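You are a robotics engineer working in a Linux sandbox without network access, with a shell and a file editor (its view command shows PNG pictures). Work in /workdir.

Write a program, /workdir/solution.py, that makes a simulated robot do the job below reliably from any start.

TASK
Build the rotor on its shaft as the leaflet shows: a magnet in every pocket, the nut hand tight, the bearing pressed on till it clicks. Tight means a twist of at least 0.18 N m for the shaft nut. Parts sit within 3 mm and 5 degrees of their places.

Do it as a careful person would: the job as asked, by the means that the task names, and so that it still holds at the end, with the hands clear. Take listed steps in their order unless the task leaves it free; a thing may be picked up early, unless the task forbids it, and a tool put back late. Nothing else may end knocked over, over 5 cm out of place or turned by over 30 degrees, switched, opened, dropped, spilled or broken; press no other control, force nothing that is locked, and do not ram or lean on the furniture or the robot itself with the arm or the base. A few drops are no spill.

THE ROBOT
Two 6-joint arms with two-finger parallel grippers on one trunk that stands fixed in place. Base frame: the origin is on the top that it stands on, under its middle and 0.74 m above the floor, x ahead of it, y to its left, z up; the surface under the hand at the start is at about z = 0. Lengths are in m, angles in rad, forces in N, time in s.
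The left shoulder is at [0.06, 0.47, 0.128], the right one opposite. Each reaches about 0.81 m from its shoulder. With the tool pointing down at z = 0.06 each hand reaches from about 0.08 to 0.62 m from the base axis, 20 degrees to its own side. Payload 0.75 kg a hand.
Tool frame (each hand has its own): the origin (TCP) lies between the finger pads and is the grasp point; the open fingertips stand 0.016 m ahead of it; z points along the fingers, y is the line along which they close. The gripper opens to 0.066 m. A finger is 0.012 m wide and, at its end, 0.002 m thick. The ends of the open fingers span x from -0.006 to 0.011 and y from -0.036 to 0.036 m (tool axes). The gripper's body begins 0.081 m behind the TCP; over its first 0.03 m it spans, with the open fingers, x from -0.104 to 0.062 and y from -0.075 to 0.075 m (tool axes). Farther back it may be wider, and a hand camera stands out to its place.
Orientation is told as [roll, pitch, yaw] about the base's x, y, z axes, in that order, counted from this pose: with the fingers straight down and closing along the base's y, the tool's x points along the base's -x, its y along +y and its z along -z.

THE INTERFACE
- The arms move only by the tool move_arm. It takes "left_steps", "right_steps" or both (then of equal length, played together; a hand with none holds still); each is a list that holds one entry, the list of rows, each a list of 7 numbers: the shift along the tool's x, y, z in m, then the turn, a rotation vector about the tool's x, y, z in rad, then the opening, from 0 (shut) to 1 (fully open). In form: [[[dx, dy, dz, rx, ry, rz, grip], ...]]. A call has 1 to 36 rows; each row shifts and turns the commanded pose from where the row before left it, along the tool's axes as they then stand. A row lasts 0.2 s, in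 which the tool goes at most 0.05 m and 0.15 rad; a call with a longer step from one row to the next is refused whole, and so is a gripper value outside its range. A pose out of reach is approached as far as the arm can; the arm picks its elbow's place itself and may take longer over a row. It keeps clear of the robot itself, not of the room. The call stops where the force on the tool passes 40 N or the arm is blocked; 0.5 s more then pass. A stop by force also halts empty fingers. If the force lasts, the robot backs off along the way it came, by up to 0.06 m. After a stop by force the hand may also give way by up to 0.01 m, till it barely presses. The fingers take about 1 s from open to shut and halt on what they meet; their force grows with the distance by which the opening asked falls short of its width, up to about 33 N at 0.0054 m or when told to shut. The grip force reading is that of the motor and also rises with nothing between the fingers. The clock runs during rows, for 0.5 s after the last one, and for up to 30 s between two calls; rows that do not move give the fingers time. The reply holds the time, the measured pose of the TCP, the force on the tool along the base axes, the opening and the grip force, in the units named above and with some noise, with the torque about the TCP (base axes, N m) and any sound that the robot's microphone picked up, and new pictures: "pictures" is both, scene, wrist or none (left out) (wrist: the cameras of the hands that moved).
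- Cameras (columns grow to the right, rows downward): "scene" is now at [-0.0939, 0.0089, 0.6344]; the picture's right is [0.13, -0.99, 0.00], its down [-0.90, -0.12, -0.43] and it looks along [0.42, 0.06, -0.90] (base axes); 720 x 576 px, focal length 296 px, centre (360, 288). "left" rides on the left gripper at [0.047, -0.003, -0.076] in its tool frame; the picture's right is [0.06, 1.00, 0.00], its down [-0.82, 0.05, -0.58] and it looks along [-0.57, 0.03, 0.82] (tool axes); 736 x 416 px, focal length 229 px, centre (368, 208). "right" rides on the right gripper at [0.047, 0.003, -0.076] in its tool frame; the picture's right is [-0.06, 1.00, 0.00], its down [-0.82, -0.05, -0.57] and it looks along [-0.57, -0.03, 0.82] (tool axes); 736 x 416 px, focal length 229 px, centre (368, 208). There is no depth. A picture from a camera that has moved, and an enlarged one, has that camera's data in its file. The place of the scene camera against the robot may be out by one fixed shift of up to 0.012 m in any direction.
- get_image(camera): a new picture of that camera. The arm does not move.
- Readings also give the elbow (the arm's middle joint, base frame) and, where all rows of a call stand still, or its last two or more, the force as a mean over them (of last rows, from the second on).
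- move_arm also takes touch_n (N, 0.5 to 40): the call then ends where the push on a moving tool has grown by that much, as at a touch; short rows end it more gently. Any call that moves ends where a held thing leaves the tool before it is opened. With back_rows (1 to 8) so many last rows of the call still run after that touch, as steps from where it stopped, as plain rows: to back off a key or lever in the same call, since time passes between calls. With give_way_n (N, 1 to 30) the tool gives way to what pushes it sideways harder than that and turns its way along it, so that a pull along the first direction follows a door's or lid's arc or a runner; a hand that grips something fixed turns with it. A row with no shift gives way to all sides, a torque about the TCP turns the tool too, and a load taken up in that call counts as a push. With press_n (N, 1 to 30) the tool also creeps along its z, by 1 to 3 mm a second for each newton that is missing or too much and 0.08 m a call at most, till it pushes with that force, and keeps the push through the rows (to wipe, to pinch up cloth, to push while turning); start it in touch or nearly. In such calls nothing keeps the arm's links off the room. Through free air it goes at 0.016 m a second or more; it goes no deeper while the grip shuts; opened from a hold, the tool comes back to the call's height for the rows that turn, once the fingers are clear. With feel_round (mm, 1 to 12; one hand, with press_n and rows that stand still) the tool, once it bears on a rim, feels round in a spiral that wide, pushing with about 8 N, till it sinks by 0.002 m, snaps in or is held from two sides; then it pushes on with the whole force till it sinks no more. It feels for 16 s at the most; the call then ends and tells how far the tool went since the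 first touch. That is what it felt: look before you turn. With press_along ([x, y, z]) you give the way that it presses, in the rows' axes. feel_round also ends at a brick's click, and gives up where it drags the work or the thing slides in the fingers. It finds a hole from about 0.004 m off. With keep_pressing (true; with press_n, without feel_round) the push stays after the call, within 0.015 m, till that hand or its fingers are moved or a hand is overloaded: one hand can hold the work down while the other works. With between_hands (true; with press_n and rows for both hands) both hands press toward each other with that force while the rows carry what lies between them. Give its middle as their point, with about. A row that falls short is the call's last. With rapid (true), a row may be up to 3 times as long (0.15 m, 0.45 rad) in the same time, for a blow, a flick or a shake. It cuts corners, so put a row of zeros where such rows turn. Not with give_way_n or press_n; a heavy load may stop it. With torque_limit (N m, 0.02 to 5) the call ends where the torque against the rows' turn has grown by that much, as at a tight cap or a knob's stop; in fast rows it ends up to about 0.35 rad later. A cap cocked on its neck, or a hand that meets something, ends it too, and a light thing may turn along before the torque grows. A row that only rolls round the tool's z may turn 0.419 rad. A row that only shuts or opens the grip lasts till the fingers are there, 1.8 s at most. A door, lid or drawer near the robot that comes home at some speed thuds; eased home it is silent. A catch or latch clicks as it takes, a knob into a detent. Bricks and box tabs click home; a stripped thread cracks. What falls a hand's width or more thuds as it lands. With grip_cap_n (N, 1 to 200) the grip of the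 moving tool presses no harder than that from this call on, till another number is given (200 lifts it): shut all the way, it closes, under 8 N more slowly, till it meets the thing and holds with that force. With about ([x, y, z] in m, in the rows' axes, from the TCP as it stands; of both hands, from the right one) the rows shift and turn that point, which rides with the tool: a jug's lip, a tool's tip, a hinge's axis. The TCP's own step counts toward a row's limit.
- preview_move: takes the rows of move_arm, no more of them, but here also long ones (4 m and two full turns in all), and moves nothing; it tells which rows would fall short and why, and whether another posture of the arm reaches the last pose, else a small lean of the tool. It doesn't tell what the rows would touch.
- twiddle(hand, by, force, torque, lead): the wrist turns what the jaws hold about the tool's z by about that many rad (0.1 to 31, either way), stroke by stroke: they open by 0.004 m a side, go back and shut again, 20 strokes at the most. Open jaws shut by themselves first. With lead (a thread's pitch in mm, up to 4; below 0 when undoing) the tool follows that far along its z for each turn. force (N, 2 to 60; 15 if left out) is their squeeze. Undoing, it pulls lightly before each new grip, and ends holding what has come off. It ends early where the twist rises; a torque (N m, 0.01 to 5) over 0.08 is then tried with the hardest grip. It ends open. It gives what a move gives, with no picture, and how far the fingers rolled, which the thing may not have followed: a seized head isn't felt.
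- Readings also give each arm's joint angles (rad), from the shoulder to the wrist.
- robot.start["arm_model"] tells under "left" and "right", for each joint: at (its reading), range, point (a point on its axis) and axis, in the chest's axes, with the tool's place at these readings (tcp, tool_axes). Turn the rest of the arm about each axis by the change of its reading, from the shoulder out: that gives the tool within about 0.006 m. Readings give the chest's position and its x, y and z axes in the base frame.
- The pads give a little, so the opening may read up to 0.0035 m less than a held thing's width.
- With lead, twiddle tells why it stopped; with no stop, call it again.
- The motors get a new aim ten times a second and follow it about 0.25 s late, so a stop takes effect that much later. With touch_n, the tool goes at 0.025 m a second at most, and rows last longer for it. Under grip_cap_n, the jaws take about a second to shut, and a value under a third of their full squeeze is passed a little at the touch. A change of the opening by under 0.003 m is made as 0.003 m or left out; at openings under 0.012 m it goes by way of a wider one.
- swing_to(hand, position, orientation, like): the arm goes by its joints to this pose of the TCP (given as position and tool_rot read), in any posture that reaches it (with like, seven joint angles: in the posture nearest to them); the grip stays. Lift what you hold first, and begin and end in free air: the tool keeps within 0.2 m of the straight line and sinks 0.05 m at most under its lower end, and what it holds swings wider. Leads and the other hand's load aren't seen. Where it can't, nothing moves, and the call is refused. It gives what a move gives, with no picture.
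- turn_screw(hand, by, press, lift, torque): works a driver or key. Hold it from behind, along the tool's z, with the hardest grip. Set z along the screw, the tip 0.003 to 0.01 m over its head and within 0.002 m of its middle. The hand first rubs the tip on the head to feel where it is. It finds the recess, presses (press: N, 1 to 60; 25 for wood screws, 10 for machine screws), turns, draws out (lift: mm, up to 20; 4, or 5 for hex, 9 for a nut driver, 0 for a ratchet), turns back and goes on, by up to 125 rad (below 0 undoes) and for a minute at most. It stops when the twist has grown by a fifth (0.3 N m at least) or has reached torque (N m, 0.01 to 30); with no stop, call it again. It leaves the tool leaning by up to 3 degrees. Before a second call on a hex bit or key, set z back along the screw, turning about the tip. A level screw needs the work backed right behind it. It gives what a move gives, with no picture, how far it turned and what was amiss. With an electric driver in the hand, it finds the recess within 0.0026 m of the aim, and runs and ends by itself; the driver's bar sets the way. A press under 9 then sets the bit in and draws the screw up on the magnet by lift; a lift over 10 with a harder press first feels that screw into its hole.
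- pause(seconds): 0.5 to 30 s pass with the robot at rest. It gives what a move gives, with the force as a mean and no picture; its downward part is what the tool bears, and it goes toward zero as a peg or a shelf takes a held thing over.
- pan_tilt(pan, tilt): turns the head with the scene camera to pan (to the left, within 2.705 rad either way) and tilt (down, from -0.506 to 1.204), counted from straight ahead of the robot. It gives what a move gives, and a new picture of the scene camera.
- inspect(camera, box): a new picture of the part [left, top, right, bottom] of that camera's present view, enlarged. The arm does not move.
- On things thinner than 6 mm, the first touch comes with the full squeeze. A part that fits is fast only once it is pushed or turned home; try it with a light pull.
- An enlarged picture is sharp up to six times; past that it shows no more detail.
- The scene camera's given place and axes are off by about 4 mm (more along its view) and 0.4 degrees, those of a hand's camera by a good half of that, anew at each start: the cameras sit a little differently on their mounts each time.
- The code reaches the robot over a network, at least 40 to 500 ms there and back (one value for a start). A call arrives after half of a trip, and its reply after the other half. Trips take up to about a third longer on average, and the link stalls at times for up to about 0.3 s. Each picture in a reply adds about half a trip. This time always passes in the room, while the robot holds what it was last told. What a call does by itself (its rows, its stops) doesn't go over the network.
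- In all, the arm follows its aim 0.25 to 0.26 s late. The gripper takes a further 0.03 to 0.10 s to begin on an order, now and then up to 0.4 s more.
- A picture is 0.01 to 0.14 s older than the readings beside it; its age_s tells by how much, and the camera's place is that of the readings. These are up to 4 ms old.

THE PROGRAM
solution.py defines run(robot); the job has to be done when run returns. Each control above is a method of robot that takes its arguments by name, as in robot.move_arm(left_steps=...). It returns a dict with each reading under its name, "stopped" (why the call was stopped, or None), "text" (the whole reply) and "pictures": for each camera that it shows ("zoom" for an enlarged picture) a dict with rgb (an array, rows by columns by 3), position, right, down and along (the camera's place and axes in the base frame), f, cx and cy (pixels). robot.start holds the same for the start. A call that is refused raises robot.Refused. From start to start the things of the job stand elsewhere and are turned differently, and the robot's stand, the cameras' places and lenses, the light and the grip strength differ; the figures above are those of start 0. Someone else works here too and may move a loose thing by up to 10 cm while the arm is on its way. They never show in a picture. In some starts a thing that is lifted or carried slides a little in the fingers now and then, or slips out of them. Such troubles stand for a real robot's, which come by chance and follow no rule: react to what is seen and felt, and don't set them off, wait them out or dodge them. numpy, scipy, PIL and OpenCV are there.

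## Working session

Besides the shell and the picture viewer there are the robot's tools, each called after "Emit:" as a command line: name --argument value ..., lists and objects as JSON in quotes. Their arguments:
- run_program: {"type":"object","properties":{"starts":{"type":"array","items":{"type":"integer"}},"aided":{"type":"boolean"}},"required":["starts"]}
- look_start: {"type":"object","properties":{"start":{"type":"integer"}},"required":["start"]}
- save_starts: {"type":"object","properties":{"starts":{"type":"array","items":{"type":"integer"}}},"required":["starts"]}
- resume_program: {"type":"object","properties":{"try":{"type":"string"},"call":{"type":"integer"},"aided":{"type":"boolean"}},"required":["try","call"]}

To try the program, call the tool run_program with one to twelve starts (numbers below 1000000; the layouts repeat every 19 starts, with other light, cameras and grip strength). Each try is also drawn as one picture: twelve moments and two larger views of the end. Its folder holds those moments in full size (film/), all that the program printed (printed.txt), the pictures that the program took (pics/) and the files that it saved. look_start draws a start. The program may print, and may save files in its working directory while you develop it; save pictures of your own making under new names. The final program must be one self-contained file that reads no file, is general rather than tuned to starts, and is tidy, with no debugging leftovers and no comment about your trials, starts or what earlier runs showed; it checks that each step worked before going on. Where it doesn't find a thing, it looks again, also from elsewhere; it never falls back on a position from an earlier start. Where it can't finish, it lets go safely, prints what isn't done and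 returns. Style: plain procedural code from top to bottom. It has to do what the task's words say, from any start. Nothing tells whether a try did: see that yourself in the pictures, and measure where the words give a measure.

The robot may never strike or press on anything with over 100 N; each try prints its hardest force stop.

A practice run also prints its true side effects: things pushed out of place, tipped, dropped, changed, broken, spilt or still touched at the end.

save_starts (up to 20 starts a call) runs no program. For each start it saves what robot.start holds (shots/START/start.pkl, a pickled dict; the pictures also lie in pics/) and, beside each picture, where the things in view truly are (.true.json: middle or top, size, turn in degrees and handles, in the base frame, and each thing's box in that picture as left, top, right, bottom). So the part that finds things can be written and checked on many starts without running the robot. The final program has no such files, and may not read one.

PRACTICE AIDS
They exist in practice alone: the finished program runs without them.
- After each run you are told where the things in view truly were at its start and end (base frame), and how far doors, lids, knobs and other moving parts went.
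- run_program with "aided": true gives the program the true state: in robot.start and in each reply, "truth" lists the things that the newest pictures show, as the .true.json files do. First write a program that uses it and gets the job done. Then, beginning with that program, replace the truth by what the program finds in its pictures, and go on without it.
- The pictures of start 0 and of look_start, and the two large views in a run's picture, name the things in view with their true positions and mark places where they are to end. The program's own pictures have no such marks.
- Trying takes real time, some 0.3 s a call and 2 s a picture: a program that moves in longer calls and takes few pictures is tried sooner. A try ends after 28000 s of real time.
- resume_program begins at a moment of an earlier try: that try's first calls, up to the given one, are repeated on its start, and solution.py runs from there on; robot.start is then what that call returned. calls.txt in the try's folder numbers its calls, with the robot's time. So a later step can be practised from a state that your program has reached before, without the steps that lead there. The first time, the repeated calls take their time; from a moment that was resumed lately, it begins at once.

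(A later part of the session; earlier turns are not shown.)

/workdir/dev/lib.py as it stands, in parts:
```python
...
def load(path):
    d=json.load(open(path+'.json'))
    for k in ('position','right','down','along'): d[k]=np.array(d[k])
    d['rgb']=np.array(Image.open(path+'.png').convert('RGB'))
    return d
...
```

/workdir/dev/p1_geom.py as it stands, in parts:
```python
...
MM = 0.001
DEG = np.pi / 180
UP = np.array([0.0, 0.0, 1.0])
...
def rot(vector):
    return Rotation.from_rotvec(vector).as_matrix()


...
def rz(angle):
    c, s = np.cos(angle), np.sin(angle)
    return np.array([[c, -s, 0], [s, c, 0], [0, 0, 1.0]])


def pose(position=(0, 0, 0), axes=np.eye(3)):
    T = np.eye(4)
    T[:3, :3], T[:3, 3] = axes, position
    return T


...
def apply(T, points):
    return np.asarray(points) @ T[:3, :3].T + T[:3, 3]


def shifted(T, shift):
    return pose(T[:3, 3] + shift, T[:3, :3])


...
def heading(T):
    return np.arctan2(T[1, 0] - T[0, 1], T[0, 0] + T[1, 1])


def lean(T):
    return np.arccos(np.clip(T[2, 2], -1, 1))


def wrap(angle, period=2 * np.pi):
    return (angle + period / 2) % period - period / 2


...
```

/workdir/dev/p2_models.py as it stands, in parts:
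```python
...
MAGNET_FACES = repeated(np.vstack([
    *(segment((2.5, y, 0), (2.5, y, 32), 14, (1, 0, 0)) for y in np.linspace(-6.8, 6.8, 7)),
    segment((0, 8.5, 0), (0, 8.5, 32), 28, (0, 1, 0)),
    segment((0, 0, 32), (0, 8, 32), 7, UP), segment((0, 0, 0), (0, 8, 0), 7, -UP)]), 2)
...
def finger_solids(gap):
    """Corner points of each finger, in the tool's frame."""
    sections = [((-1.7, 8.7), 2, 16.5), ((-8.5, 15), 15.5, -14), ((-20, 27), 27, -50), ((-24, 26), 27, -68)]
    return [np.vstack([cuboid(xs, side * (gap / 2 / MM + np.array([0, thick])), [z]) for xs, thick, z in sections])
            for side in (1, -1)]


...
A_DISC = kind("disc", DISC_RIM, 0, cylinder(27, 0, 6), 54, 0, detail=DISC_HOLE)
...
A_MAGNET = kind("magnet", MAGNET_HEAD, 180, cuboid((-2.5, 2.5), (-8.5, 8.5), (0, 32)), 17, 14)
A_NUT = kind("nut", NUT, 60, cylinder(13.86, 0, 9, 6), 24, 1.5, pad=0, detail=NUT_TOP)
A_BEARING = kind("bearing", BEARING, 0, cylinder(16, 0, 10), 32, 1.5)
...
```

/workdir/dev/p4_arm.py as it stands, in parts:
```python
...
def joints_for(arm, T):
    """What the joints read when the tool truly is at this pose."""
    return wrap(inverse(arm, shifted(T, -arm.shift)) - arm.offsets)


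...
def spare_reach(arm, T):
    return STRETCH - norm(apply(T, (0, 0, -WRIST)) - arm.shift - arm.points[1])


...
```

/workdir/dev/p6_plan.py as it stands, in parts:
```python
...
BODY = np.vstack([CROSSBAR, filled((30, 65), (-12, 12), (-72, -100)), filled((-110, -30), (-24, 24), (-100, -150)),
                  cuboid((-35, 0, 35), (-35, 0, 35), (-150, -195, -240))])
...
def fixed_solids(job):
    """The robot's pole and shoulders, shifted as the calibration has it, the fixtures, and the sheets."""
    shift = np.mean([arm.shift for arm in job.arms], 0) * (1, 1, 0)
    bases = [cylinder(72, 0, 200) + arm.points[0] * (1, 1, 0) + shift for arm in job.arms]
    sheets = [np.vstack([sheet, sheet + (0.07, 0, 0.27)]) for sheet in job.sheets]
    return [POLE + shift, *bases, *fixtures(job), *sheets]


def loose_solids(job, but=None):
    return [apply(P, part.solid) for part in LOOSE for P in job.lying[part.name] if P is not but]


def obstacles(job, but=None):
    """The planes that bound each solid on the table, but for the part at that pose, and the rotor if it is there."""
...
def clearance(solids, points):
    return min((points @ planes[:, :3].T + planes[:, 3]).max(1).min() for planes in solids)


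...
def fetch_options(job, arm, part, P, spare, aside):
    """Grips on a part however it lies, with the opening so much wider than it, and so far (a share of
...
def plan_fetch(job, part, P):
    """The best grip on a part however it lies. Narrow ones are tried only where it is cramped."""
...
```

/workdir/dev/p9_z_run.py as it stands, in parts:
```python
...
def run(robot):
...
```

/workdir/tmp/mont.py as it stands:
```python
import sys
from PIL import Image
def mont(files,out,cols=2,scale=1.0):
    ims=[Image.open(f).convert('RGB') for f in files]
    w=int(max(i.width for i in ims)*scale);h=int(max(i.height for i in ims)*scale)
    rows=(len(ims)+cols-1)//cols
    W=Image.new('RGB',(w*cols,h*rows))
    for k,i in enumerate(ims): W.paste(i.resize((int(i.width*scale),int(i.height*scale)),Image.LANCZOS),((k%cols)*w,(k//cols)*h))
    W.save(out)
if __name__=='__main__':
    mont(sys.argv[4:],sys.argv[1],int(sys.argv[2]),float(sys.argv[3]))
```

Emit:
run_program --starts '[1024,1035]' --aided true

```text
start 1024: the program ran to its end; ended at 1249 s after 745 calls; force stops 0; side effects: none; picture: runs/054_start1024/film.png
truly, at the start (base frame, m): lamination stack middle [0.284, 0.265, 0.016], turned 147.0 degrees; brass end disc middle [0.165, 0.142, 0.017], turned -120.0 degrees; brass end disc middle [0.165, 0.238, 0.017], turned -40.0 degrees; magnet blank middle [0.172, -0.14, 0.02], turned -90.0 degrees; magnet blank middle [0.172, -0.19, 0.02], turned -90.0 degrees; magnet blank middle [0.172, -0.24, 0.02], turned -90.0 degrees; magnet blank middle [0.228, -0.14, 0.02], turned -90.0 degrees; magnet blank middle [0.228, -0.19, 0.02], turned -90.0 degrees; magnet blank middle [0.228, -0.24, 0.02], turned -90.0 degrees; shaft nut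 middle [0.272, 0.032, 0.005], turned 125.0 degrees; rotor bearing middle [0.019, -0.109, 0.005], turned -141.0 degrees; rotor leaflet middle [0.449, -0.125, 0.133], turned -97.0 degrees
truly, at the end (base frame, m): lamination stack middle [0.2, 0.0, 0.066], turned -91.0 degrees; brass end disc middle [0.2, 0.0, 0.085], turned -92.0 degrees; brass end disc middle [0.2, 0.0, 0.047], turned -91.0 degrees; shaft nut middle [0.2, 0.0, 0.092], turned 46.0 degrees; rotor bearing middle [0.2, 0.0, 0.104], turned 58.0 degrees; clipboard middle [0.465, 0.46, 0.009], turned -95.0 degrees; rotor leaflet middle [0.449, -0.125, 0.133], turned -97.0 degrees
The nut is tightened with 0.34 N m.
The bearing is home, with a click.

start 1035: the program ran to its end; ended at 1112 s after 651 calls; force stops 0; side effects: none; picture: runs/054_start1035/film.png
truly, at the start (base frame, m): lamination stack middle [0.207, 0.169, 0.016], turned 51.0 degrees; brass end disc middle [0.115, 0.092, 0.017], turned -120.0 degrees; brass end disc middle [0.115, 0.188, 0.017], turned -40.0 degrees; magnet blank middle [0.122, -0.19, 0.02], turned -90.0 degrees; magnet blank middle [0.122, -0.24, 0.02], turned -90.0 degrees; magnet blank middle [0.122, -0.29, 0.02], turned -90.0 degrees; magnet blank middle [0.178, -0.19, 0.02], turned -90.0 degrees; magnet blank middle [0.178, -0.24, 0.02], turned -90.0 degrees; magnet blank middle [0.178, -0.29, 0.02], turned -90.0 degrees; shaft nut middle [0.259, -0.305, 0.005], turned -159.0 degrees; rotor bearing middle [0.217, 0.019, 0.005], turned 178.0 degrees; rotor leaflet middle [0.412, -0.137, 0.133], turned -83.0 degrees; clipboard middle [0.415, 0.41, 0.009], turned -95.0 degrees
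truly, at the end (base frame, m): lamination stack middle [0.15, -0.05, 0.066], turned -90.0 degrees; brass end disc middle [0.15, -0.05, 0.085], turned -93.0 degrees; brass end disc middle [0.15, -0.05, 0.047], turned -90.0 degrees; rotor bearing middle [0.15, -0.05, 0.104], turned 169.0 degrees; clipboard middle [0.415, 0.41, 0.009], turned -95.0 degrees; rotor leaflet middle [0.412, -0.137, 0.133], turned -83.0 degrees
The nut is tightened with 0.36 N m.
The bearing is home, with a click.
```

```bash
cd /workdir; cat dev/probe.py dev/mont.py; grep -h 'heard' runs/05[24]_*/log.txt runs/04[01]_*/log.txt | sed -E 's/.*heard: ([^'"'"']*)'"'"'.*/\1/' | sort | uniq -c; ls runs/053_start1024/pics | wc -l; ls runs/053_start1024/pics | sed -n '1,6p;400,406p'; ls runs/053_start1024/film
```

```text
def run(robot):
    print(robot.start['text'][:1500])
    for cam in ('left', 'right', 'scene'):
        r = robot.get_image(camera=cam)
        print(cam, [t for t in r.get('truth', []) if 'disc' in t['name']])
import sys,glob,re
from PIL import Image,ImageDraw
run,lo,hi=sys.argv[1],int(sys.argv[2]),int(sys.argv[3])
fs=sorted([f for f in glob.glob(f'/workdir/runs/{run}/pics/*.png') if lo<=int(f.split('/')[-1].split('_')[0])<=hi],key=lambda f:int(f.split('/')[-1].split('_')[0]))
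cols=int(sys.argv[4]) if len(sys.argv)>4 else 3
w=1500//cols;h=w*416//736
M=Image.new('RGB',(cols*w,-(-len(fs)//cols)*h))
for k,f in enumerate(fs):
    i=Image.open(f).convert('RGB').resize((w,h)); ImageDraw.Draw(i).text((4,4),f.split('/')[-1],fill=(255,0,0)); M.paste(i,((k%cols)*w,(k//cols)*h))
M.save('/tmp/mont.png')
     25 snap
     30 thud
      1 thud, thud
826
000_left.json
000_left.png
000_right.json
000_right.png
000_scene.json
000_scene.png
1716_zoom.png
1720_zoom.json
1720_zoom.png
1725_zoom.json
1725_zoom.png
172_zoom.json
172_zoom.png
00_0s.png
01_89s.png
02_333s.png
03_608s.png
04_1000s.png
05_1408s.png
06_1800s.png
07_2193s.png
08_2391s.png
09_2771s.png
10_3348s.png
11_3578s.png
```

```bash
cd /workdir; python3 - <<'EOF'
import glob,json,re
L=[l.split() for l in open('runs/053_start1024/calls.txt')]
out=[]
for f in sorted(glob.glob('runs/053_start1024/pics/*_zoom.json'),key=lambda f:int(f.split('/')[-1].split('_')[0])):
    n=int(f.split('/')[-1].split('_')[0]); j=json.load(open(f))
    if n>500 and j['position'][2]<0.5: out.append('%d:%.0f,%.0f,%.0f'%(n,*[1000*x for x in j['position']]))
print(' '.join(out))
EOF
python3 dev/mont.py 053_start1024 500 760 6
```

```text
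505:168,-64,169 511:194,-244,181 516:153,-168,178 523:225,218,180 528:102,284,176 533:306,98,177 538:221,94,181 545:181,-206,179 550:294,-181,180 555:96,-172,181 560:165,-217,180 566:181,-255,181 571:143,-181,180 576:173,-107,179 581:256,-113,182 595:174,-108,182 600:256,-111,179 605:110,-62,182 610:179,-107,183 617:144,88,180 622:224,97,179 627:125,5,175 632:171,-65,166 638:189,-242,180 644:154,-169,182 649:110,-213,178 654:180,-258,181 659:262,-43,178 664:337,-6,172 670:180,-206,182 675:294,-181,184 680:95,-173,179 685:166,-216,179 690:182,-253,179 695:144,-183,181 701:95,-223,177 706:207,-257,182 712:199,210,175 717:116,204,174 723:148,-273,176 728:156,-193,182 734:169,-103,180 739:252,-104,182 753:168,-102,176 758:251,-105,185 763:186,-110,182 768:265,-113,180 773:112,-63,182 778:179,-105,181 784:144,108,177 789:100,38,180 794:171,-213,181 799:285,-188,180 804:134,15,181 809:172,-58,184 814:167,-259,180 820:131,-185,178 825:265,-44,178 830:336,-6,174 835:97,-171,181 840:165,-218,181 845:181,-255,179 850:143,-180,181 856:96,-221,179 861:206,-258,179 867:197,209,178 872:115,207,176 878:152,-274,178 883:156,-192,180 887:126,-229,148 892:124,-230,134 903:125,-230,110 908:248,-31,210 909:248,-31,210 920:247,-28,206 921:247,-28,206 935:248,-32,226 939:268,-241,155 943:267,-240,135 954:268,-239,111 959:254,34,209 960:254,34,209 971:254,33,224 976:63,-22,153 983:65,-27,131 990:66,-26,106 995:202,67,205 996:202,67,205 1008:200,70,217 1009:200,70,217 1023:198,72,230 1027:80,-26,151 1036:167,-28,181 1041:91,-152,182 1055:166,-30,185 1060:88,-146,179 1065:109,-64,180 1070:180,-103,181 1075:184,-109,184 1080:267,-113,182 1086:144,91,178 1091:227,97,178 1099:168,-258,181 1104:134,-186,183 1109:192,-238,179 1114:154,-167,182 1119:116,-184,183 1124:141,-296,179 1129:94,-105,183 1134:-34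,-172,181 1139:93,-177,178 1145:166,-216,180 1150:96,-222,180 1155:206,-258,181 1160:181,-206,177 1165:292,-181,182 1170:181,-255,178 1175:144,-181,181 1180:250,-240,182 1185:123,-304,180 1191:266,-41,180 1196:338,-7,177 1203:233,-22,156 1205:234,-21,126 1224:192,-111,178 1229:274,-118,183 1243:192,-111,178 1248:276,-115,181 1253:126,-72,180 1258:196,-117,183 1263:156,-101,181 1268:237,-106,180 1282:157,-102,180 1287:238,-105,179 1293:144,94,175 1298:227,96,180 1304:175,-216,179 1309:290,-191,182 1314:191,-241,182 1319:153,-167,180 1324:156,-102,180 1329:238,-105,180 1344:152,-99,177 1349:235,-105,180 1354:148,108,171 1359:101,38,185 1364:172,-263,180 1369:136,-194,181 1374:112,-181,178 1379:136,-292,180 1385:230,219,181 1390:101,284,176 1395:191,237,177 1401:236,171,180 1406:304,97,178 1411:221,95,180 1417:180,-204,178 1422:296,-179,182 1427:94,-173,182 1432:165,-216,179 1437:181,-256,180 1442:142,-180,180 1447:94,-223,179 1452:208,-257,181 1459:199,208,180 1464:118,208,178 1470:94,-106,182 1475:-32,-170,182 1482:163,120,148 1485:163,120,117 1503:195,233,179 1508:86,198,175 1522:195,232,177 1527:86,195,177 1533:162,128,146 1535:162,131,116 1552:86,209,177 1557:196,246,177 1571:86,210,177 1576:195,244,177 1581:228,220,181 1586:102,287,174 1591:192,237,177 1596:238,166,179 1601:141,92,178 1606:224,95,178 1612:124,-72,177 1617:196,-116,182 1622:188,-235,182 1627:147,-161,179 1632:170,-261,179 1637:134,-188,180 1644:198,211,175 1649:117,206,175 1654:244,239,180 1659:118,304,176 1664:200,256,177 1669:283,178,179 1674:306,96,180 1679:223,93,179 1685:94,-170,181 1690:165,-216,180 1695:95,-107,182 1700:-31,-171,179 1705:183,-208,179 1710:294,-182,182 1716:190,-76,249 1720:122,-31,249 1725:37,187,223 1730:104,314,225 1735:104,155,225 1740:178,115,226 1745:186,229,228 1750:232,159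,228 1755:224,141,225 1760:199,27,228 1765:-129,269,227 1770:-16,302,224 1775:-58,228,225 1780:83,155,224 1785:235,322,226 1790:186,390,224 1796:147,-149,229 1801:185,-38,229 1808:347,229,223 1813:393,161,228 1819:234,-0,224 1824:197,-114,230 1830:276,68,228 1835:348,207,226 1840:-95,320,229 1846:-139,388,226 1852:-54,-232,229 1857:84,-160,230 1862:43,-195,229 1867:109,-318,226 1872:236,-162,227 1877:201,-275,227 1882:-132,-231,232 1887:-9,-312,227 1892:311,-472,229 1897:201,-435,227 1904:-88,-322,232 1910:-131,-393,229 1918:429,-552,230 1923:299,-472,228
```

View /tmp/mont.png

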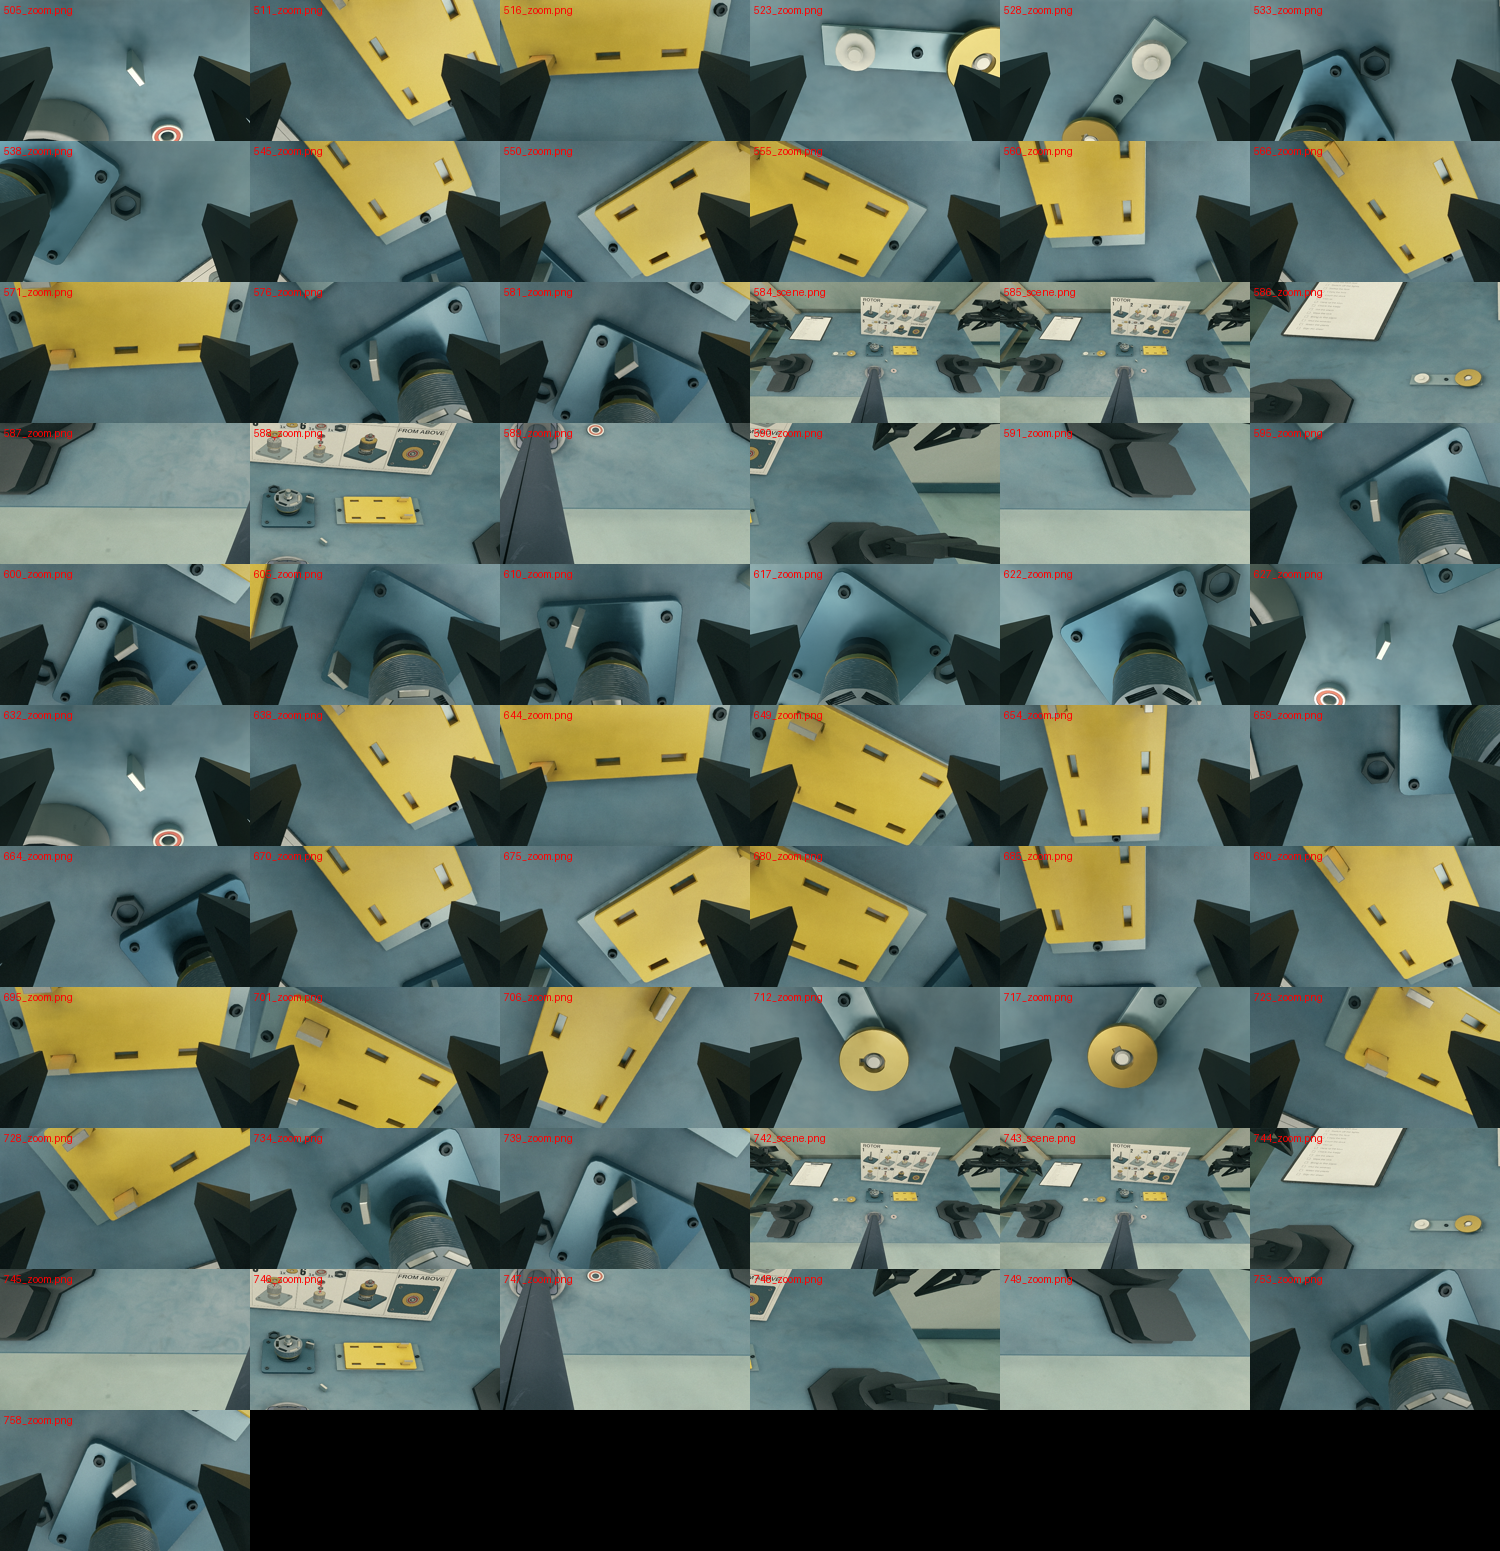

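```bash
cd /workdir; python3 dev/mont.py 053_start1024 150 505 7
```

```text
(no output)
```

View /tmp/mont.png

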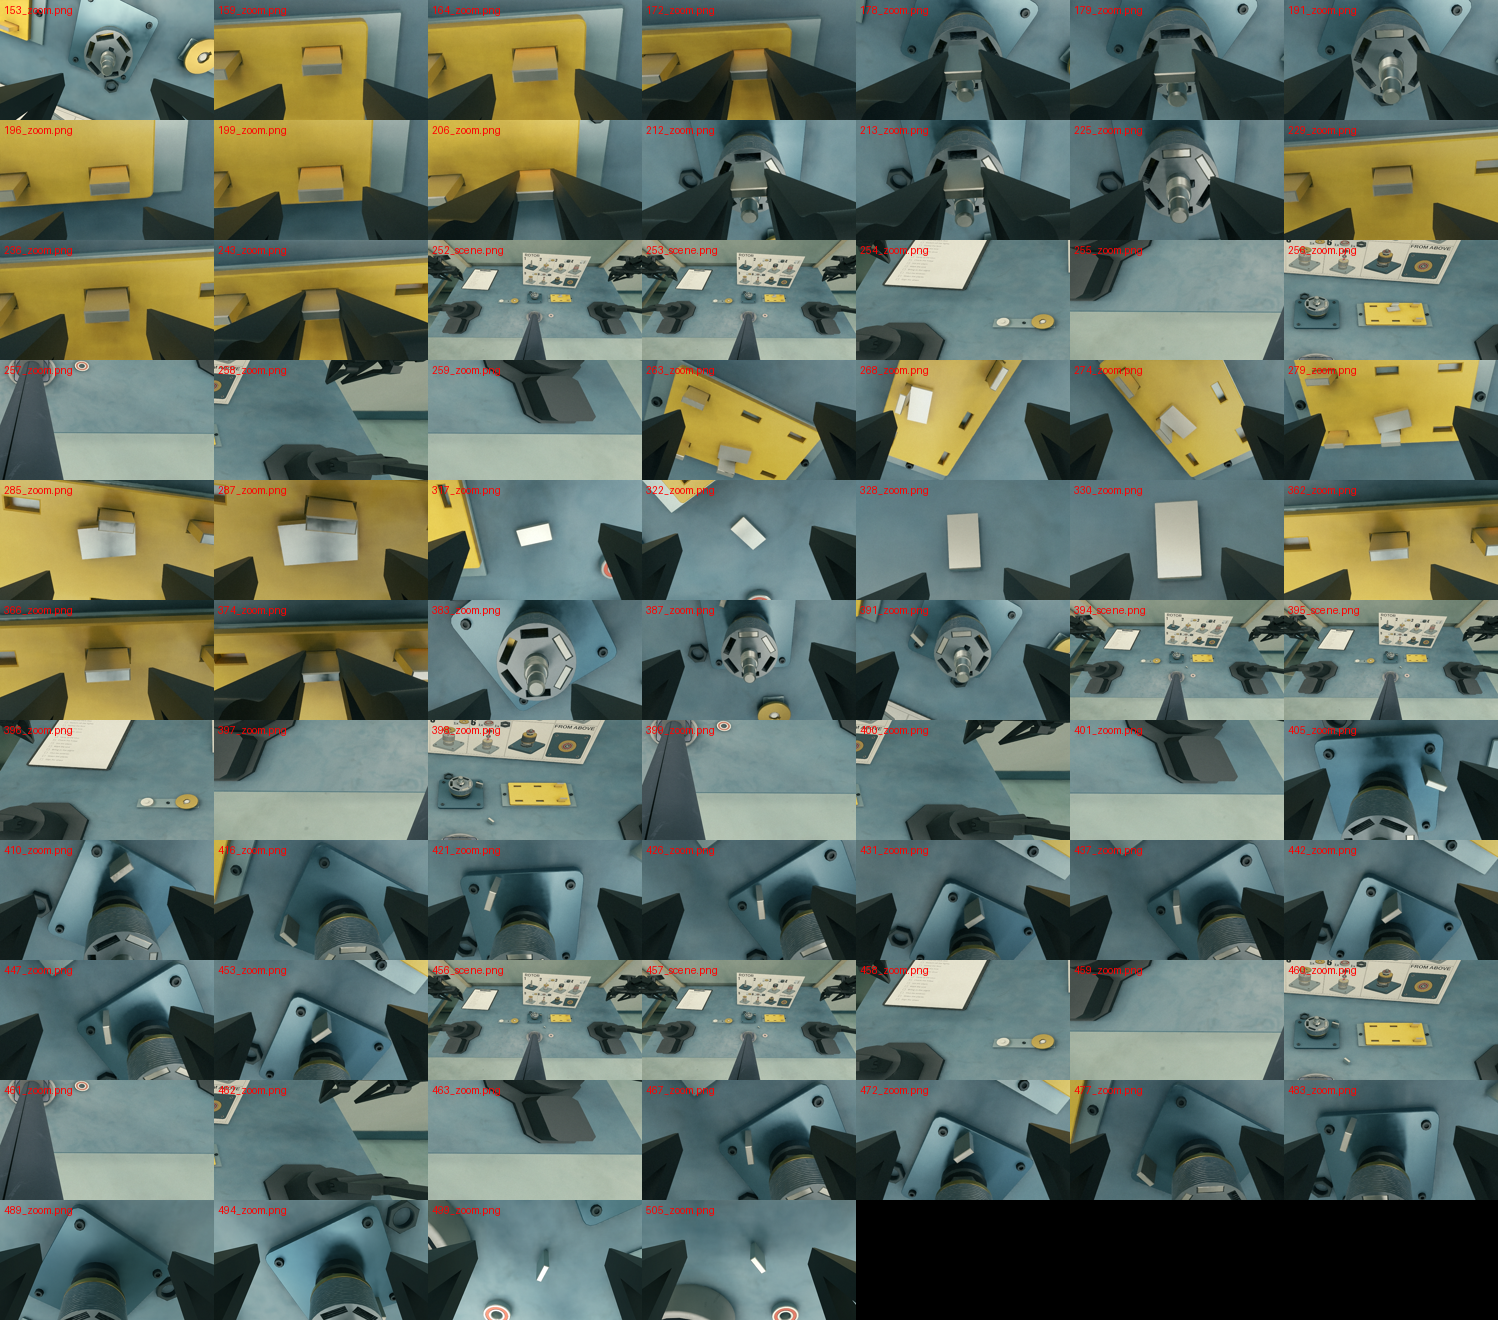

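```bash
cd /workdir; cat dev/lib.py; ls runs/054_start1024/*.pkl; python3 dev/mont.py 053_start1024 1190 1352 6
```

```text
import sys, pickle, glob, json, time
from PIL import Image
for _f in ('p1_geom','p2_models','p3_vision','dbg'):
    exec(open('/workdir/dev/%s.py'%_f).read())
np.set_printoptions(precision=2, suppress=True, linewidth=200)
def load(path):
    d=json.load(open(path+'.json'))
    for k in ('position','right','down','along'): d[k]=np.array(d[k])
    d['rgb']=np.array(Image.open(path+'.png').convert('RGB'))
    return d
def tool_pose(r,h):
    return pose(r[h+'_position'],Rotation.from_euler('xyz',r[h+'_tool_rot']).as_matrix()@FINGERS_DOWN)
def sweep(run):
    L=pickle.load(open(run+'/log.pkl','rb'))
    files=sorted(f[:-4] for f in glob.glob(run+'/pics/*.png') if not f.split('/')[-1].startswith('000'))
    out=[];k=0;last=None
    for t,r,p in L:
        if 'left_position' in r: last=r
        for c in p:
            out.append((t,c,files[k],last,r));k+=1
    return out

_M={}
def view_of(run,n):
    run='/workdir/runs/'+run
    if run not in _M: _M[run]=pickle.load(open(run+'/meta.pkl','rb')),sorted((f for f in glob.glob(run+'/pics/*.png') if not f.split('/')[-1].startswith('000')),key=lambda f:(int(f.split('/')[-1].split('_')[0]),f))
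    M,files=_M[run]; m=M[n]
    f=run+'/scene_%03d.jpg'%n
    if not glob.glob(f): f=files[M['pics'][n]]
    v=make_view(dict(rgb=np.array(Image.open(f).convert('RGB')),**m['pic']),m['camera'])
    if m['arm']:
        keep=v.camera; v.camera=m['arm']['mount']
        for s in finger_solids(m['arm']['gap']): hide(v,s)
        v.camera=keep
    return v,m
U=np.repeat([MM,DEG],3)
def xyh(T): return np.r_[T[:3, 3] / MM, heading(T) / DEG, lean(T) / DEG].round(1)
runs/054_start1024/ck_164.pkl
runs/054_start1024/ck_213.pkl
runs/054_start1024/ck_252.pkl
runs/054_start1024/ck_30.pkl
runs/054_start1024/ck_301.pkl
runs/054_start1024/ck_345.pkl
runs/054_start1024/ck_391.pkl
runs/054_start1024/ck_428.pkl
runs/054_start1024/ck_465.pkl
runs/054_start1024/ck_572.pkl
runs/054_start1024/ck_659.pkl
runs/054_start1024/ck_72.pkl
runs/054_start1024/ck_725.pkl
runs/054_start1024/meta.pkl
runs/054_start1024/view_10.pkl
runs/054_start1024/view_103.pkl
runs/054_start1024/view_528.pkl
```

View /tmp/mont.png

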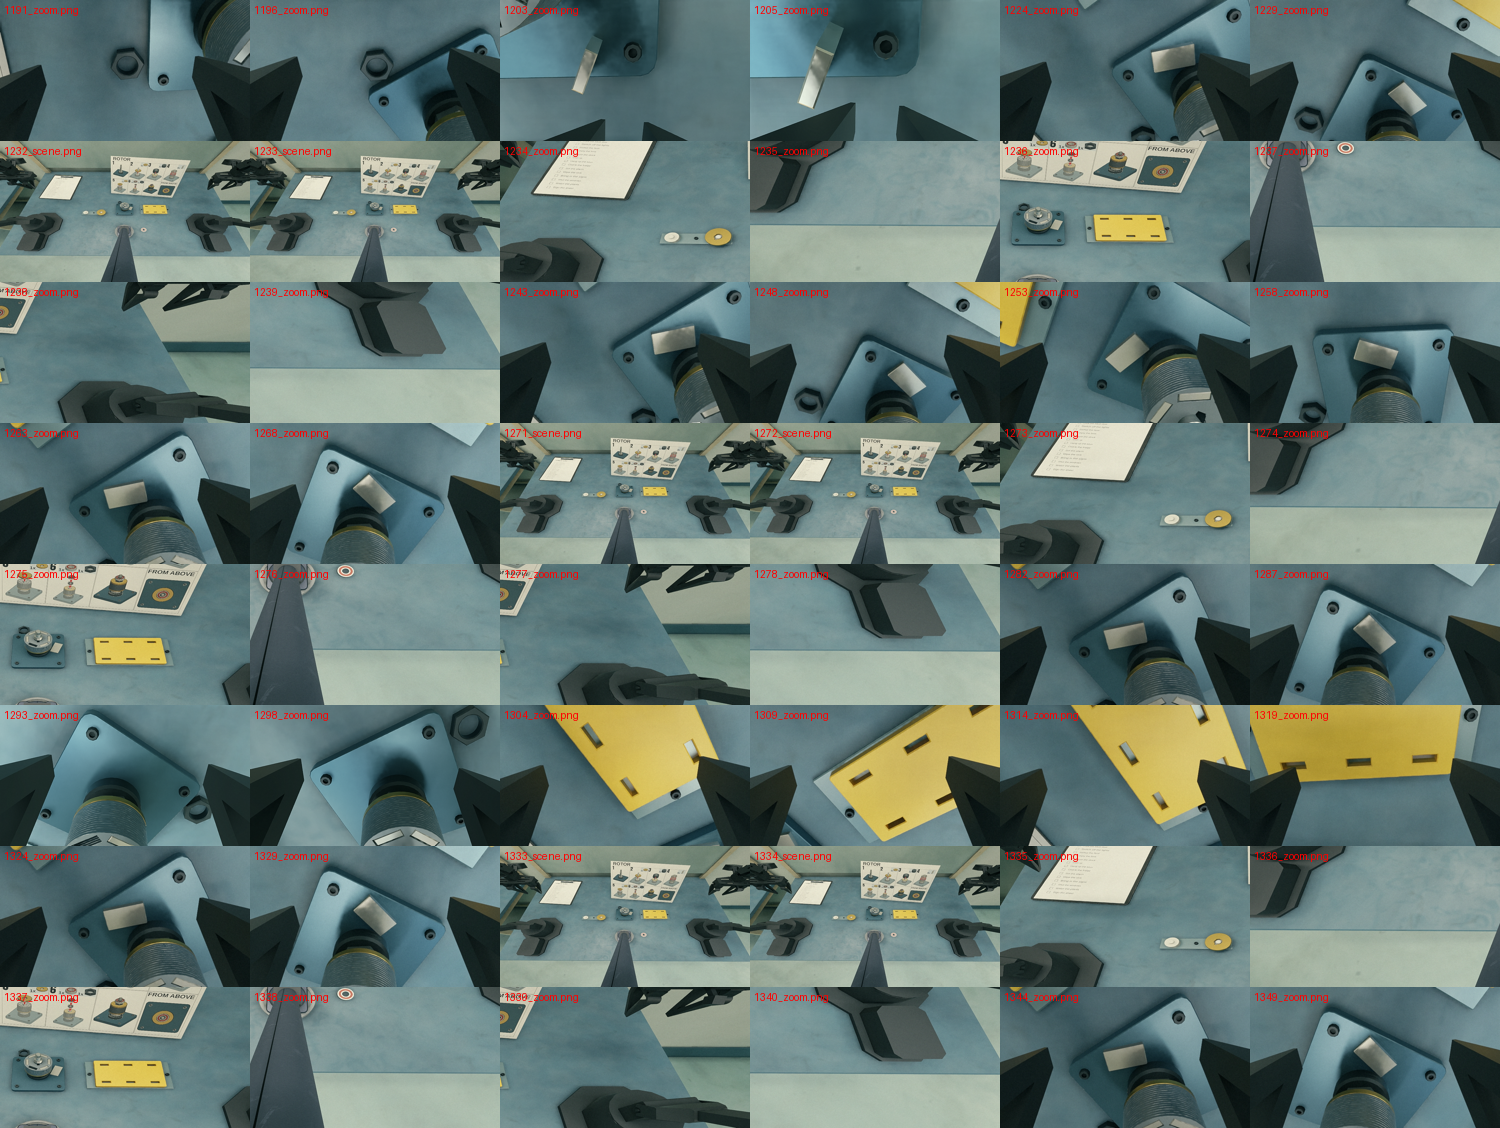

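```bash
cd /workdir; cat > dev/off.py <<'EOF'
# offline harness: the program's functions with a job from a checkpoint
import glob, pickle, os, sys, time
for _f in sorted(glob.glob('/workdir/dev/p[1-9]_*.py')):
    exec(compile(''.join(l for l in open(_f) if not l.rstrip().endswith('#D')), _f, 'exec'))
np.set_printoptions(precision=2, suppress=True, linewidth=200)
def xyh(T): return np.r_[T[:3, 3] / MM, heading(T) / DEG, lean(T) / DEG].round(1)
def job_of(run, n=None, step=None):
    cks = [pickle.load(open(f, 'rb')) for f in glob.glob('/workdir/runs/%s/ck_*.pkl' % run)]
    ck = [c for c in cks if c['n'] == n or c['left'] == step][0]
    job = SimpleNamespace(**ck['rest']); job.arms = [SimpleNamespace(**a) for a in ck['arms']]; job.last = job.arms[0]
    for k in ('view', 'first_view'):
        v = pickle.load(open('/workdir/runs/%s/%s' % (run, ck['extra'][k]), 'rb')); v.image = v.image.astype(np.float32); setattr(job, k, v)
    for a in job.arms: a.barred = []
    return job
def lying(part, xy, z, yaw, how):
    axes = rz(yaw) @ {'up': np.eye(3), 'flat': rot((0, np.pi / 2, 0)), 'side': rot((np.pi / 2, 0, 0))}[how]
    T = pose(axes=axes) @ pose(-part.height / 2 * UP)
    return shifted(T, np.r_[xy, z] - apply(T, part.solid)[:, 2].min() * UP)
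EOF
cat > /tmp/a.py <<'EOF'
exec(open('/workdir/dev/off.py').read())
job = job_of('054_start1024', 391)
print(xyh(job.stand))
for how, d, yaws in (('flat', (0.006, -0.038), (-20,-110)), ('up', (0.003, -0.047), (-20,-110))):
  for yaw in yaws:
    P = lying(A_MAGNET, job.stand[:2, 3] + d, 0.012, yaw * DEG, how)
    p = plan_fetch(job, A_MAGNET, P)
    print(how, yaw, p.arm.name, '%.3f %.3f' % (p.worth, p.room), xyh(p.tool), p.gap, p.tool[:3,2])
    opts = [o for arm in job.arms for o in fetch_options(job, arm, A_MAGNET, P, 0.007, 0)]
    solids = obstacles(job, P)
    for o in sorted(opts, key=lambda o: -o.worth)[:8]:
        T=o.tool; arm=o.arm
        corners = np.array(finger_solids(o.gap)).reshape(2, -1, 4, 3)
        fingers = apply(T, np.linspace(corners[:, :-1], corners[:, 1:], 4).reshape(-1, 3)) + 0.003 * UP
        print('   ', arm.name, '%.3f' % o.room, T[:3,2], T[:3,1], 'body %.3f fing %.3f reach %.3f' % (clearance(solids, apply(T, BODY)), clearance(solids, fingers), spare_reach(arm, T)), joints_for(arm, T))
print(job.arms[0].limits)
EOF
python3 /tmp/a.py
```

```text
[204.7   1.9   0.  179.5   0. ]
flat -20 left -0.025 -0.025 [207.7 -44.2  28.5   0.  180. ] 0.039 [ 0.  0. -1.]
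    right -0.025 [-0.69  0.25 -0.68] [-0.34 -0.94 -0.  ] body -0.010 fing -0.002 reach 0.121 [ 0.93  0.65  1.51  0.77  1.35 -2.15]
    right -0.029 [-0.6   0.22 -0.77] [0.34 0.94 0.  ] body -0.017 fing -0.003 reach 0.124 [0.96 0.61 1.52 0.68 1.28 1.05]
    left -0.041 [ 0.  0. -1.] [ 0.94 -0.34  0.  ] body -0.009 fing -0.014 reach 0.060 [ 1.31  0.72  1.14 -0.01  1.24  0.59]
    right -0.041 [ 0.  0. -1.] [ 0.94 -0.34  0.  ] body -0.009 fing -0.014 reach 0.137 [ 1.26  0.46  1.6  -0.02  1.05 -3.06]
    left -0.041 [ 0.  0. -1.] [-0.94  0.34  0.  ] body -0.008 fing -0.014 reach 0.066 [ 1.31  0.7   1.18 -0.01  1.22 -2.55]
    right -0.041 [ 0.  0. -1.] [-0.94  0.34  0.  ] body -0.008 fing -0.014 reach 0.131 [ 1.26  0.48  1.56 -0.02  1.07  0.08]
    left -0.039 [-0.6   0.22 -0.77] [0.34 0.94 0.  ] body -0.017 fing -0.003 reach -0.023 [ 1.12  1.12  0.54  0.47  1.94 -0.85]
    right -0.042 [ 0.22  0.6  -0.77] [ 0.94 -0.34  0.  ] body 0.018 fing 0.003 reach 0.283 [ 1.27  0.21  2.23  1.16 -0.05  2.04]
flat -110 left -0.019 -0.019 [206.2 -48.4  28.5   0.  180. ] 0.024000000000000014 [ 0.  0. -1.]
    right -0.025 [-0.69  0.25 -0.68] [-0.34 -0.94 -0.  ] body -0.010 fing -0.007 reach 0.121 [ 0.93  0.65  1.51  0.77  1.35 -2.15]
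    right -0.029 [-0.6   0.22 -0.77] [0.34 0.94 0.  ] body -0.017 fing -0.008 reach 0.124 [0.96 0.61 1.52 0.68 1.28 1.05]
    left -0.036 [ 0.  0. -1.] [ 0.94 -0.34  0.  ] body -0.009 fing -0.012 reach 0.060 [ 1.31  0.72  1.14 -0.01  1.24  0.59]
    right -0.036 [ 0.  0. -1.] [ 0.94 -0.34  0.  ] body -0.009 fing -0.012 reach 0.137 [ 1.26  0.46  1.6  -0.02  1.05 -3.06]
    left -0.037 [ 0.  0. -1.] [-0.94  0.34  0.  ] body -0.008 fing -0.012 reach 0.066 [ 1.31  0.7   1.18 -0.01  1.22 -2.55]
    right -0.037 [ 0.  0. -1.] [-0.94  0.34  0.  ] body -0.008 fing -0.012 reach 0.131 [ 1.26  0.48  1.56 -0.02  1.07  0.08]
    left -0.039 [-0.6   0.22 -0.77] [0.34 0.94 0.  ] body -0.017 fing -0.008 reach -0.023 [ 1.12  1.12  0.54  0.47  1.94 -0.85]
    right -0.042 [ 0.22  0.6  -0.77] [ 0.94 -0.34  0.  ] body 0.018 fing 0.003 reach 0.283 [ 1.27  0.21  2.23  1.16 -0.05  2.04]
up -20 left 0.032 0.002 [207.1 -46.6  38.3   0.  180. ] 0.012000000000000004 [ 0.  0. -1.]
    left -0.006 [ 0.  0. -1.] [ 0.94 -0.34  0.  ] body -0.001 fing -0.002 reach 0.050 [ 1.32  0.74  1.07 -0.01  1.29  0.58]
    left -0.007 [ 0.  0. -1.] [-0.94  0.34  0.  ] body -0.002 fing -0.002 reach 0.056 [ 1.32  0.72  1.11 -0.01  1.27 -2.56]
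    right -0.007 [ 0.  0. -1.] [-0.94  0.34  0.  ] body -0.002 fing -0.002 reach 0.138 [ 1.26  0.44  1.6  -0.02  1.07  0.08]
    right -0.009 [ 0.  0. -1.] [ 0.94 -0.34  0.  ] body -0.001 fing -0.002 reach 0.144 [ 1.26  0.42  1.63 -0.02  1.06 -3.06]
    right -0.016 [-0.69  0.25 -0.68] [-0.34 -0.94 -0.  ] body -0.000 fing 0.002 reach 0.131 [ 0.93  0.6   1.56  0.77  1.34 -2.15]
    right -0.021 [-0.6   0.22 -0.77] [0.34 0.94 0.  ] body -0.009 fing 0.001 reach 0.133 [0.96 0.57 1.57 0.68 1.27 1.05]
    right -0.037 [ 0.22  0.6  -0.77] [ 0.94 -0.34 -0.  ] body 0.026 fing 0.009 reach 0.287 [ 1.27  0.18  2.25 -1.19  0.   -1.89]
    left -0.042 [ 0.6  -0.22 -0.77] [-0.34 -0.94 -0.  ] body -0.022 fing -0.014 reach 0.125 [ 1.56  0.59  1.54 -0.86  0.89  1.41]
up -110 left -0.005 -0.005 [206.  -49.8  38.3   0.  180. ] 0.024000000000000014 [ 0.  0. -1.]
    left -0.010 [ 0.  0. -1.] [ 0.94 -0.34  0.  ] body -0.001 fing -0.003 reach 0.050 [ 1.32  0.74  1.07 -0.01  1.29  0.58]
    right -0.010 [ 0.  0. -1.] [ 0.94 -0.34  0.  ] body -0.001 fing -0.003 reach 0.144 [ 1.26  0.42  1.63 -0.02  1.06 -3.06]
    left -0.010 [ 0.  0. -1.] [-0.94  0.34  0.  ] body -0.002 fing -0.003 reach 0.056 [ 1.32  0.72  1.11 -0.01  1.27 -2.56]
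    right -0.010 [ 0.  0. -1.] [-0.94  0.34  0.  ] body -0.002 fing -0.003 reach 0.138 [ 1.26  0.44  1.6  -0.02  1.07  0.08]
    right -0.016 [-0.69  0.25 -0.68] [-0.34 -0.94 -0.  ] body -0.000 fing 0.007 reach 0.131 [ 0.93  0.6   1.56  0.77  1.34 -2.15]
    right -0.021 [-0.6   0.22 -0.77] [ 0.34  0.94 -0.  ] body -0.009 fing 0.006 reach 0.133 [0.96 0.57 1.57 0.68 1.27 1.05]
    left -0.029 [ 0.  0. -1.] [0.34 0.94 0.  ] body -0.001 fing -0.010 reach 0.051 [ 1.31  0.74  1.07 -0.01  1.29 -0.99]
    right -0.029 [ 0.  0. -1.] [0.34 0.94 0.  ] body -0.001 fing -0.010 reach 0.141 [ 1.25  0.43  1.61 -0.02  1.07  1.64]
[[-3.05  3.05]
 [-1.82  1.22]
 [ 0.03  3.11]
 [-3.05  3.05]
 [-1.83  2.2 ]
 [-3.05  3.05]]
```

```bash
cd /workdir; nproc; cat > /tmp/b.py <<'EOF'
exec(open('/workdir/dev/off.py').read())
from multiprocessing import Pool
RUNS = ['052_start%d' % s for s in range(122, 134)]
def cases(run, part, count, step):
    job = job_of(run, step=step); rng = np.random.default_rng(int(run[-3:]))
    solids = [ConvexHull(s).equations for s in fixed_solids(job) + loose_solids(job) + job.built]
    out = []
    while len(out) < count:
        r, a = rng.uniform(0.026, 0.075), rng.uniform(0, 2 * np.pi)
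        how = rng.choice(['flat', 'side', 'up'], p=[.7, .2, .1]) if part is A_MAGNET else 'up'
        d = r * np.array([np.cos(a), np.sin(a)])
        on = np.abs(d @ job.stand[:2, :2]).max() < 0.055
        P = lying(part, job.stand[:2, 3] + d, 0.012 * on, rng.uniform(0, 2 * np.pi), how)
        pts = apply(P, MAGNET_FACES[:, :3] if part is A_MAGNET else part.solid) + 0.0005 * UP
        if clearance(solids, pts) > 0: out.append((how, r, a, P))
    return job, out
def work(run):
    job, cs = cases(run, PART, 14, STEP); res = []
    for how, r, a, P in cs:
        t = time.process_time(); p = plan_fetch(job, PART, P)
        res.append((run[-3:], how, r, wrap(a), p.room, p.worth, 180 - lean(p.tool) / DEG, time.process_time() - t, job.stand[0, 3]))
    return res
PART, STEP = {'magnet': (A_MAGNET, 7), 'nut': (A_NUT, 4), 'bearing': (A_BEARING, 2), 'disc': (A_DISC, 5)}[sys.argv[1]]
if len(sys.argv) > 2: exec(open(sys.argv[2]).read())
with Pool(8) as p: R = sum(p.map(work, RUNS), [])
room_ = np.array([r[4] for r in R])
print('n', len(R), 'room>3mm %.2f  >0 %.2f  >-5 %.2f  >-15 %.2f' % tuple(np.mean(room_ > x) for x in (0.003, 0, -0.005, -0.015)), 'time %.1f max %.1f' % (np.mean([r[7] for r in R]), max(r[7] for r in R)))
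for r in sorted(R, key=lambda r: r[4])[:int(os.environ.get('N', 25))]: print(r[0], 'x%.2f' % r[8], r[1], 'r %.0f az %.0f room %.1f lean %.0f' % (r[2] / MM, r[3] / DEG, r[4] / MM, r[6]))
EOF
OMP_NUM_THREADS=1 OPENBLAS_NUM_THREADS=1 python3 /tmp/b.py magnet
```

```text
2
n 168 room>3mm 0.51  >0 0.63  >-5 0.79  >-15 0.96 time 0.8 max 1.0
124 x0.15 side r 42 az 171 room -29.9 lean 40
123 x0.16 flat r 35 az 113 room -19.5 lean 0
128 x0.20 flat r 37 az 90 room -19.5 lean 0
132 x0.14 side r 33 az 140 room -18.4 lean 40
128 x0.20 up r 44 az 138 room -17.8 lean 40
132 x0.14 flat r 35 az -138 room -17.7 lean 0
123 x0.16 up r 44 az -129 room -13.5 lean 40
127 x0.11 side r 30 az -143 room -13.1 lean 40
133 x0.26 flat r 44 az -4 room -12.8 lean 47
127 x0.11 up r 42 az -149 room -12.0 lean 0
125 x0.26 up r 33 az 47 room -12.0 lean 40
126 x0.10 side r 54 az 116 room -11.5 lean 0
122 x0.19 flat r 49 az 65 room -11.2 lean 47
122 x0.19 up r 31 az -113 room -11.2 lean 40
127 x0.11 flat r 42 az -118 room -10.8 lean 0
133 x0.26 flat r 42 az -159 room -10.8 lean 47
131 x0.20 flat r 39 az 79 room -9.7 lean 40
130 x0.14 up r 42 az -106 room -9.4 lean 0
131 x0.20 flat r 48 az -148 room -9.2 lean 0
123 x0.16 side r 37 az -48 room -9.2 lean 40
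123 x0.16 flat r 35 az 5 room -7.8 lean 47
125 x0.26 flat r 39 az 1 room -7.5 lean 0
126 x0.10 flat r 41 az 94 room -7.5 lean 0
131 x0.20 flat r 39 az 9 room -7.5 lean 0
131 x0.20 flat r 41 az -31 room -7.4 lean 0
```

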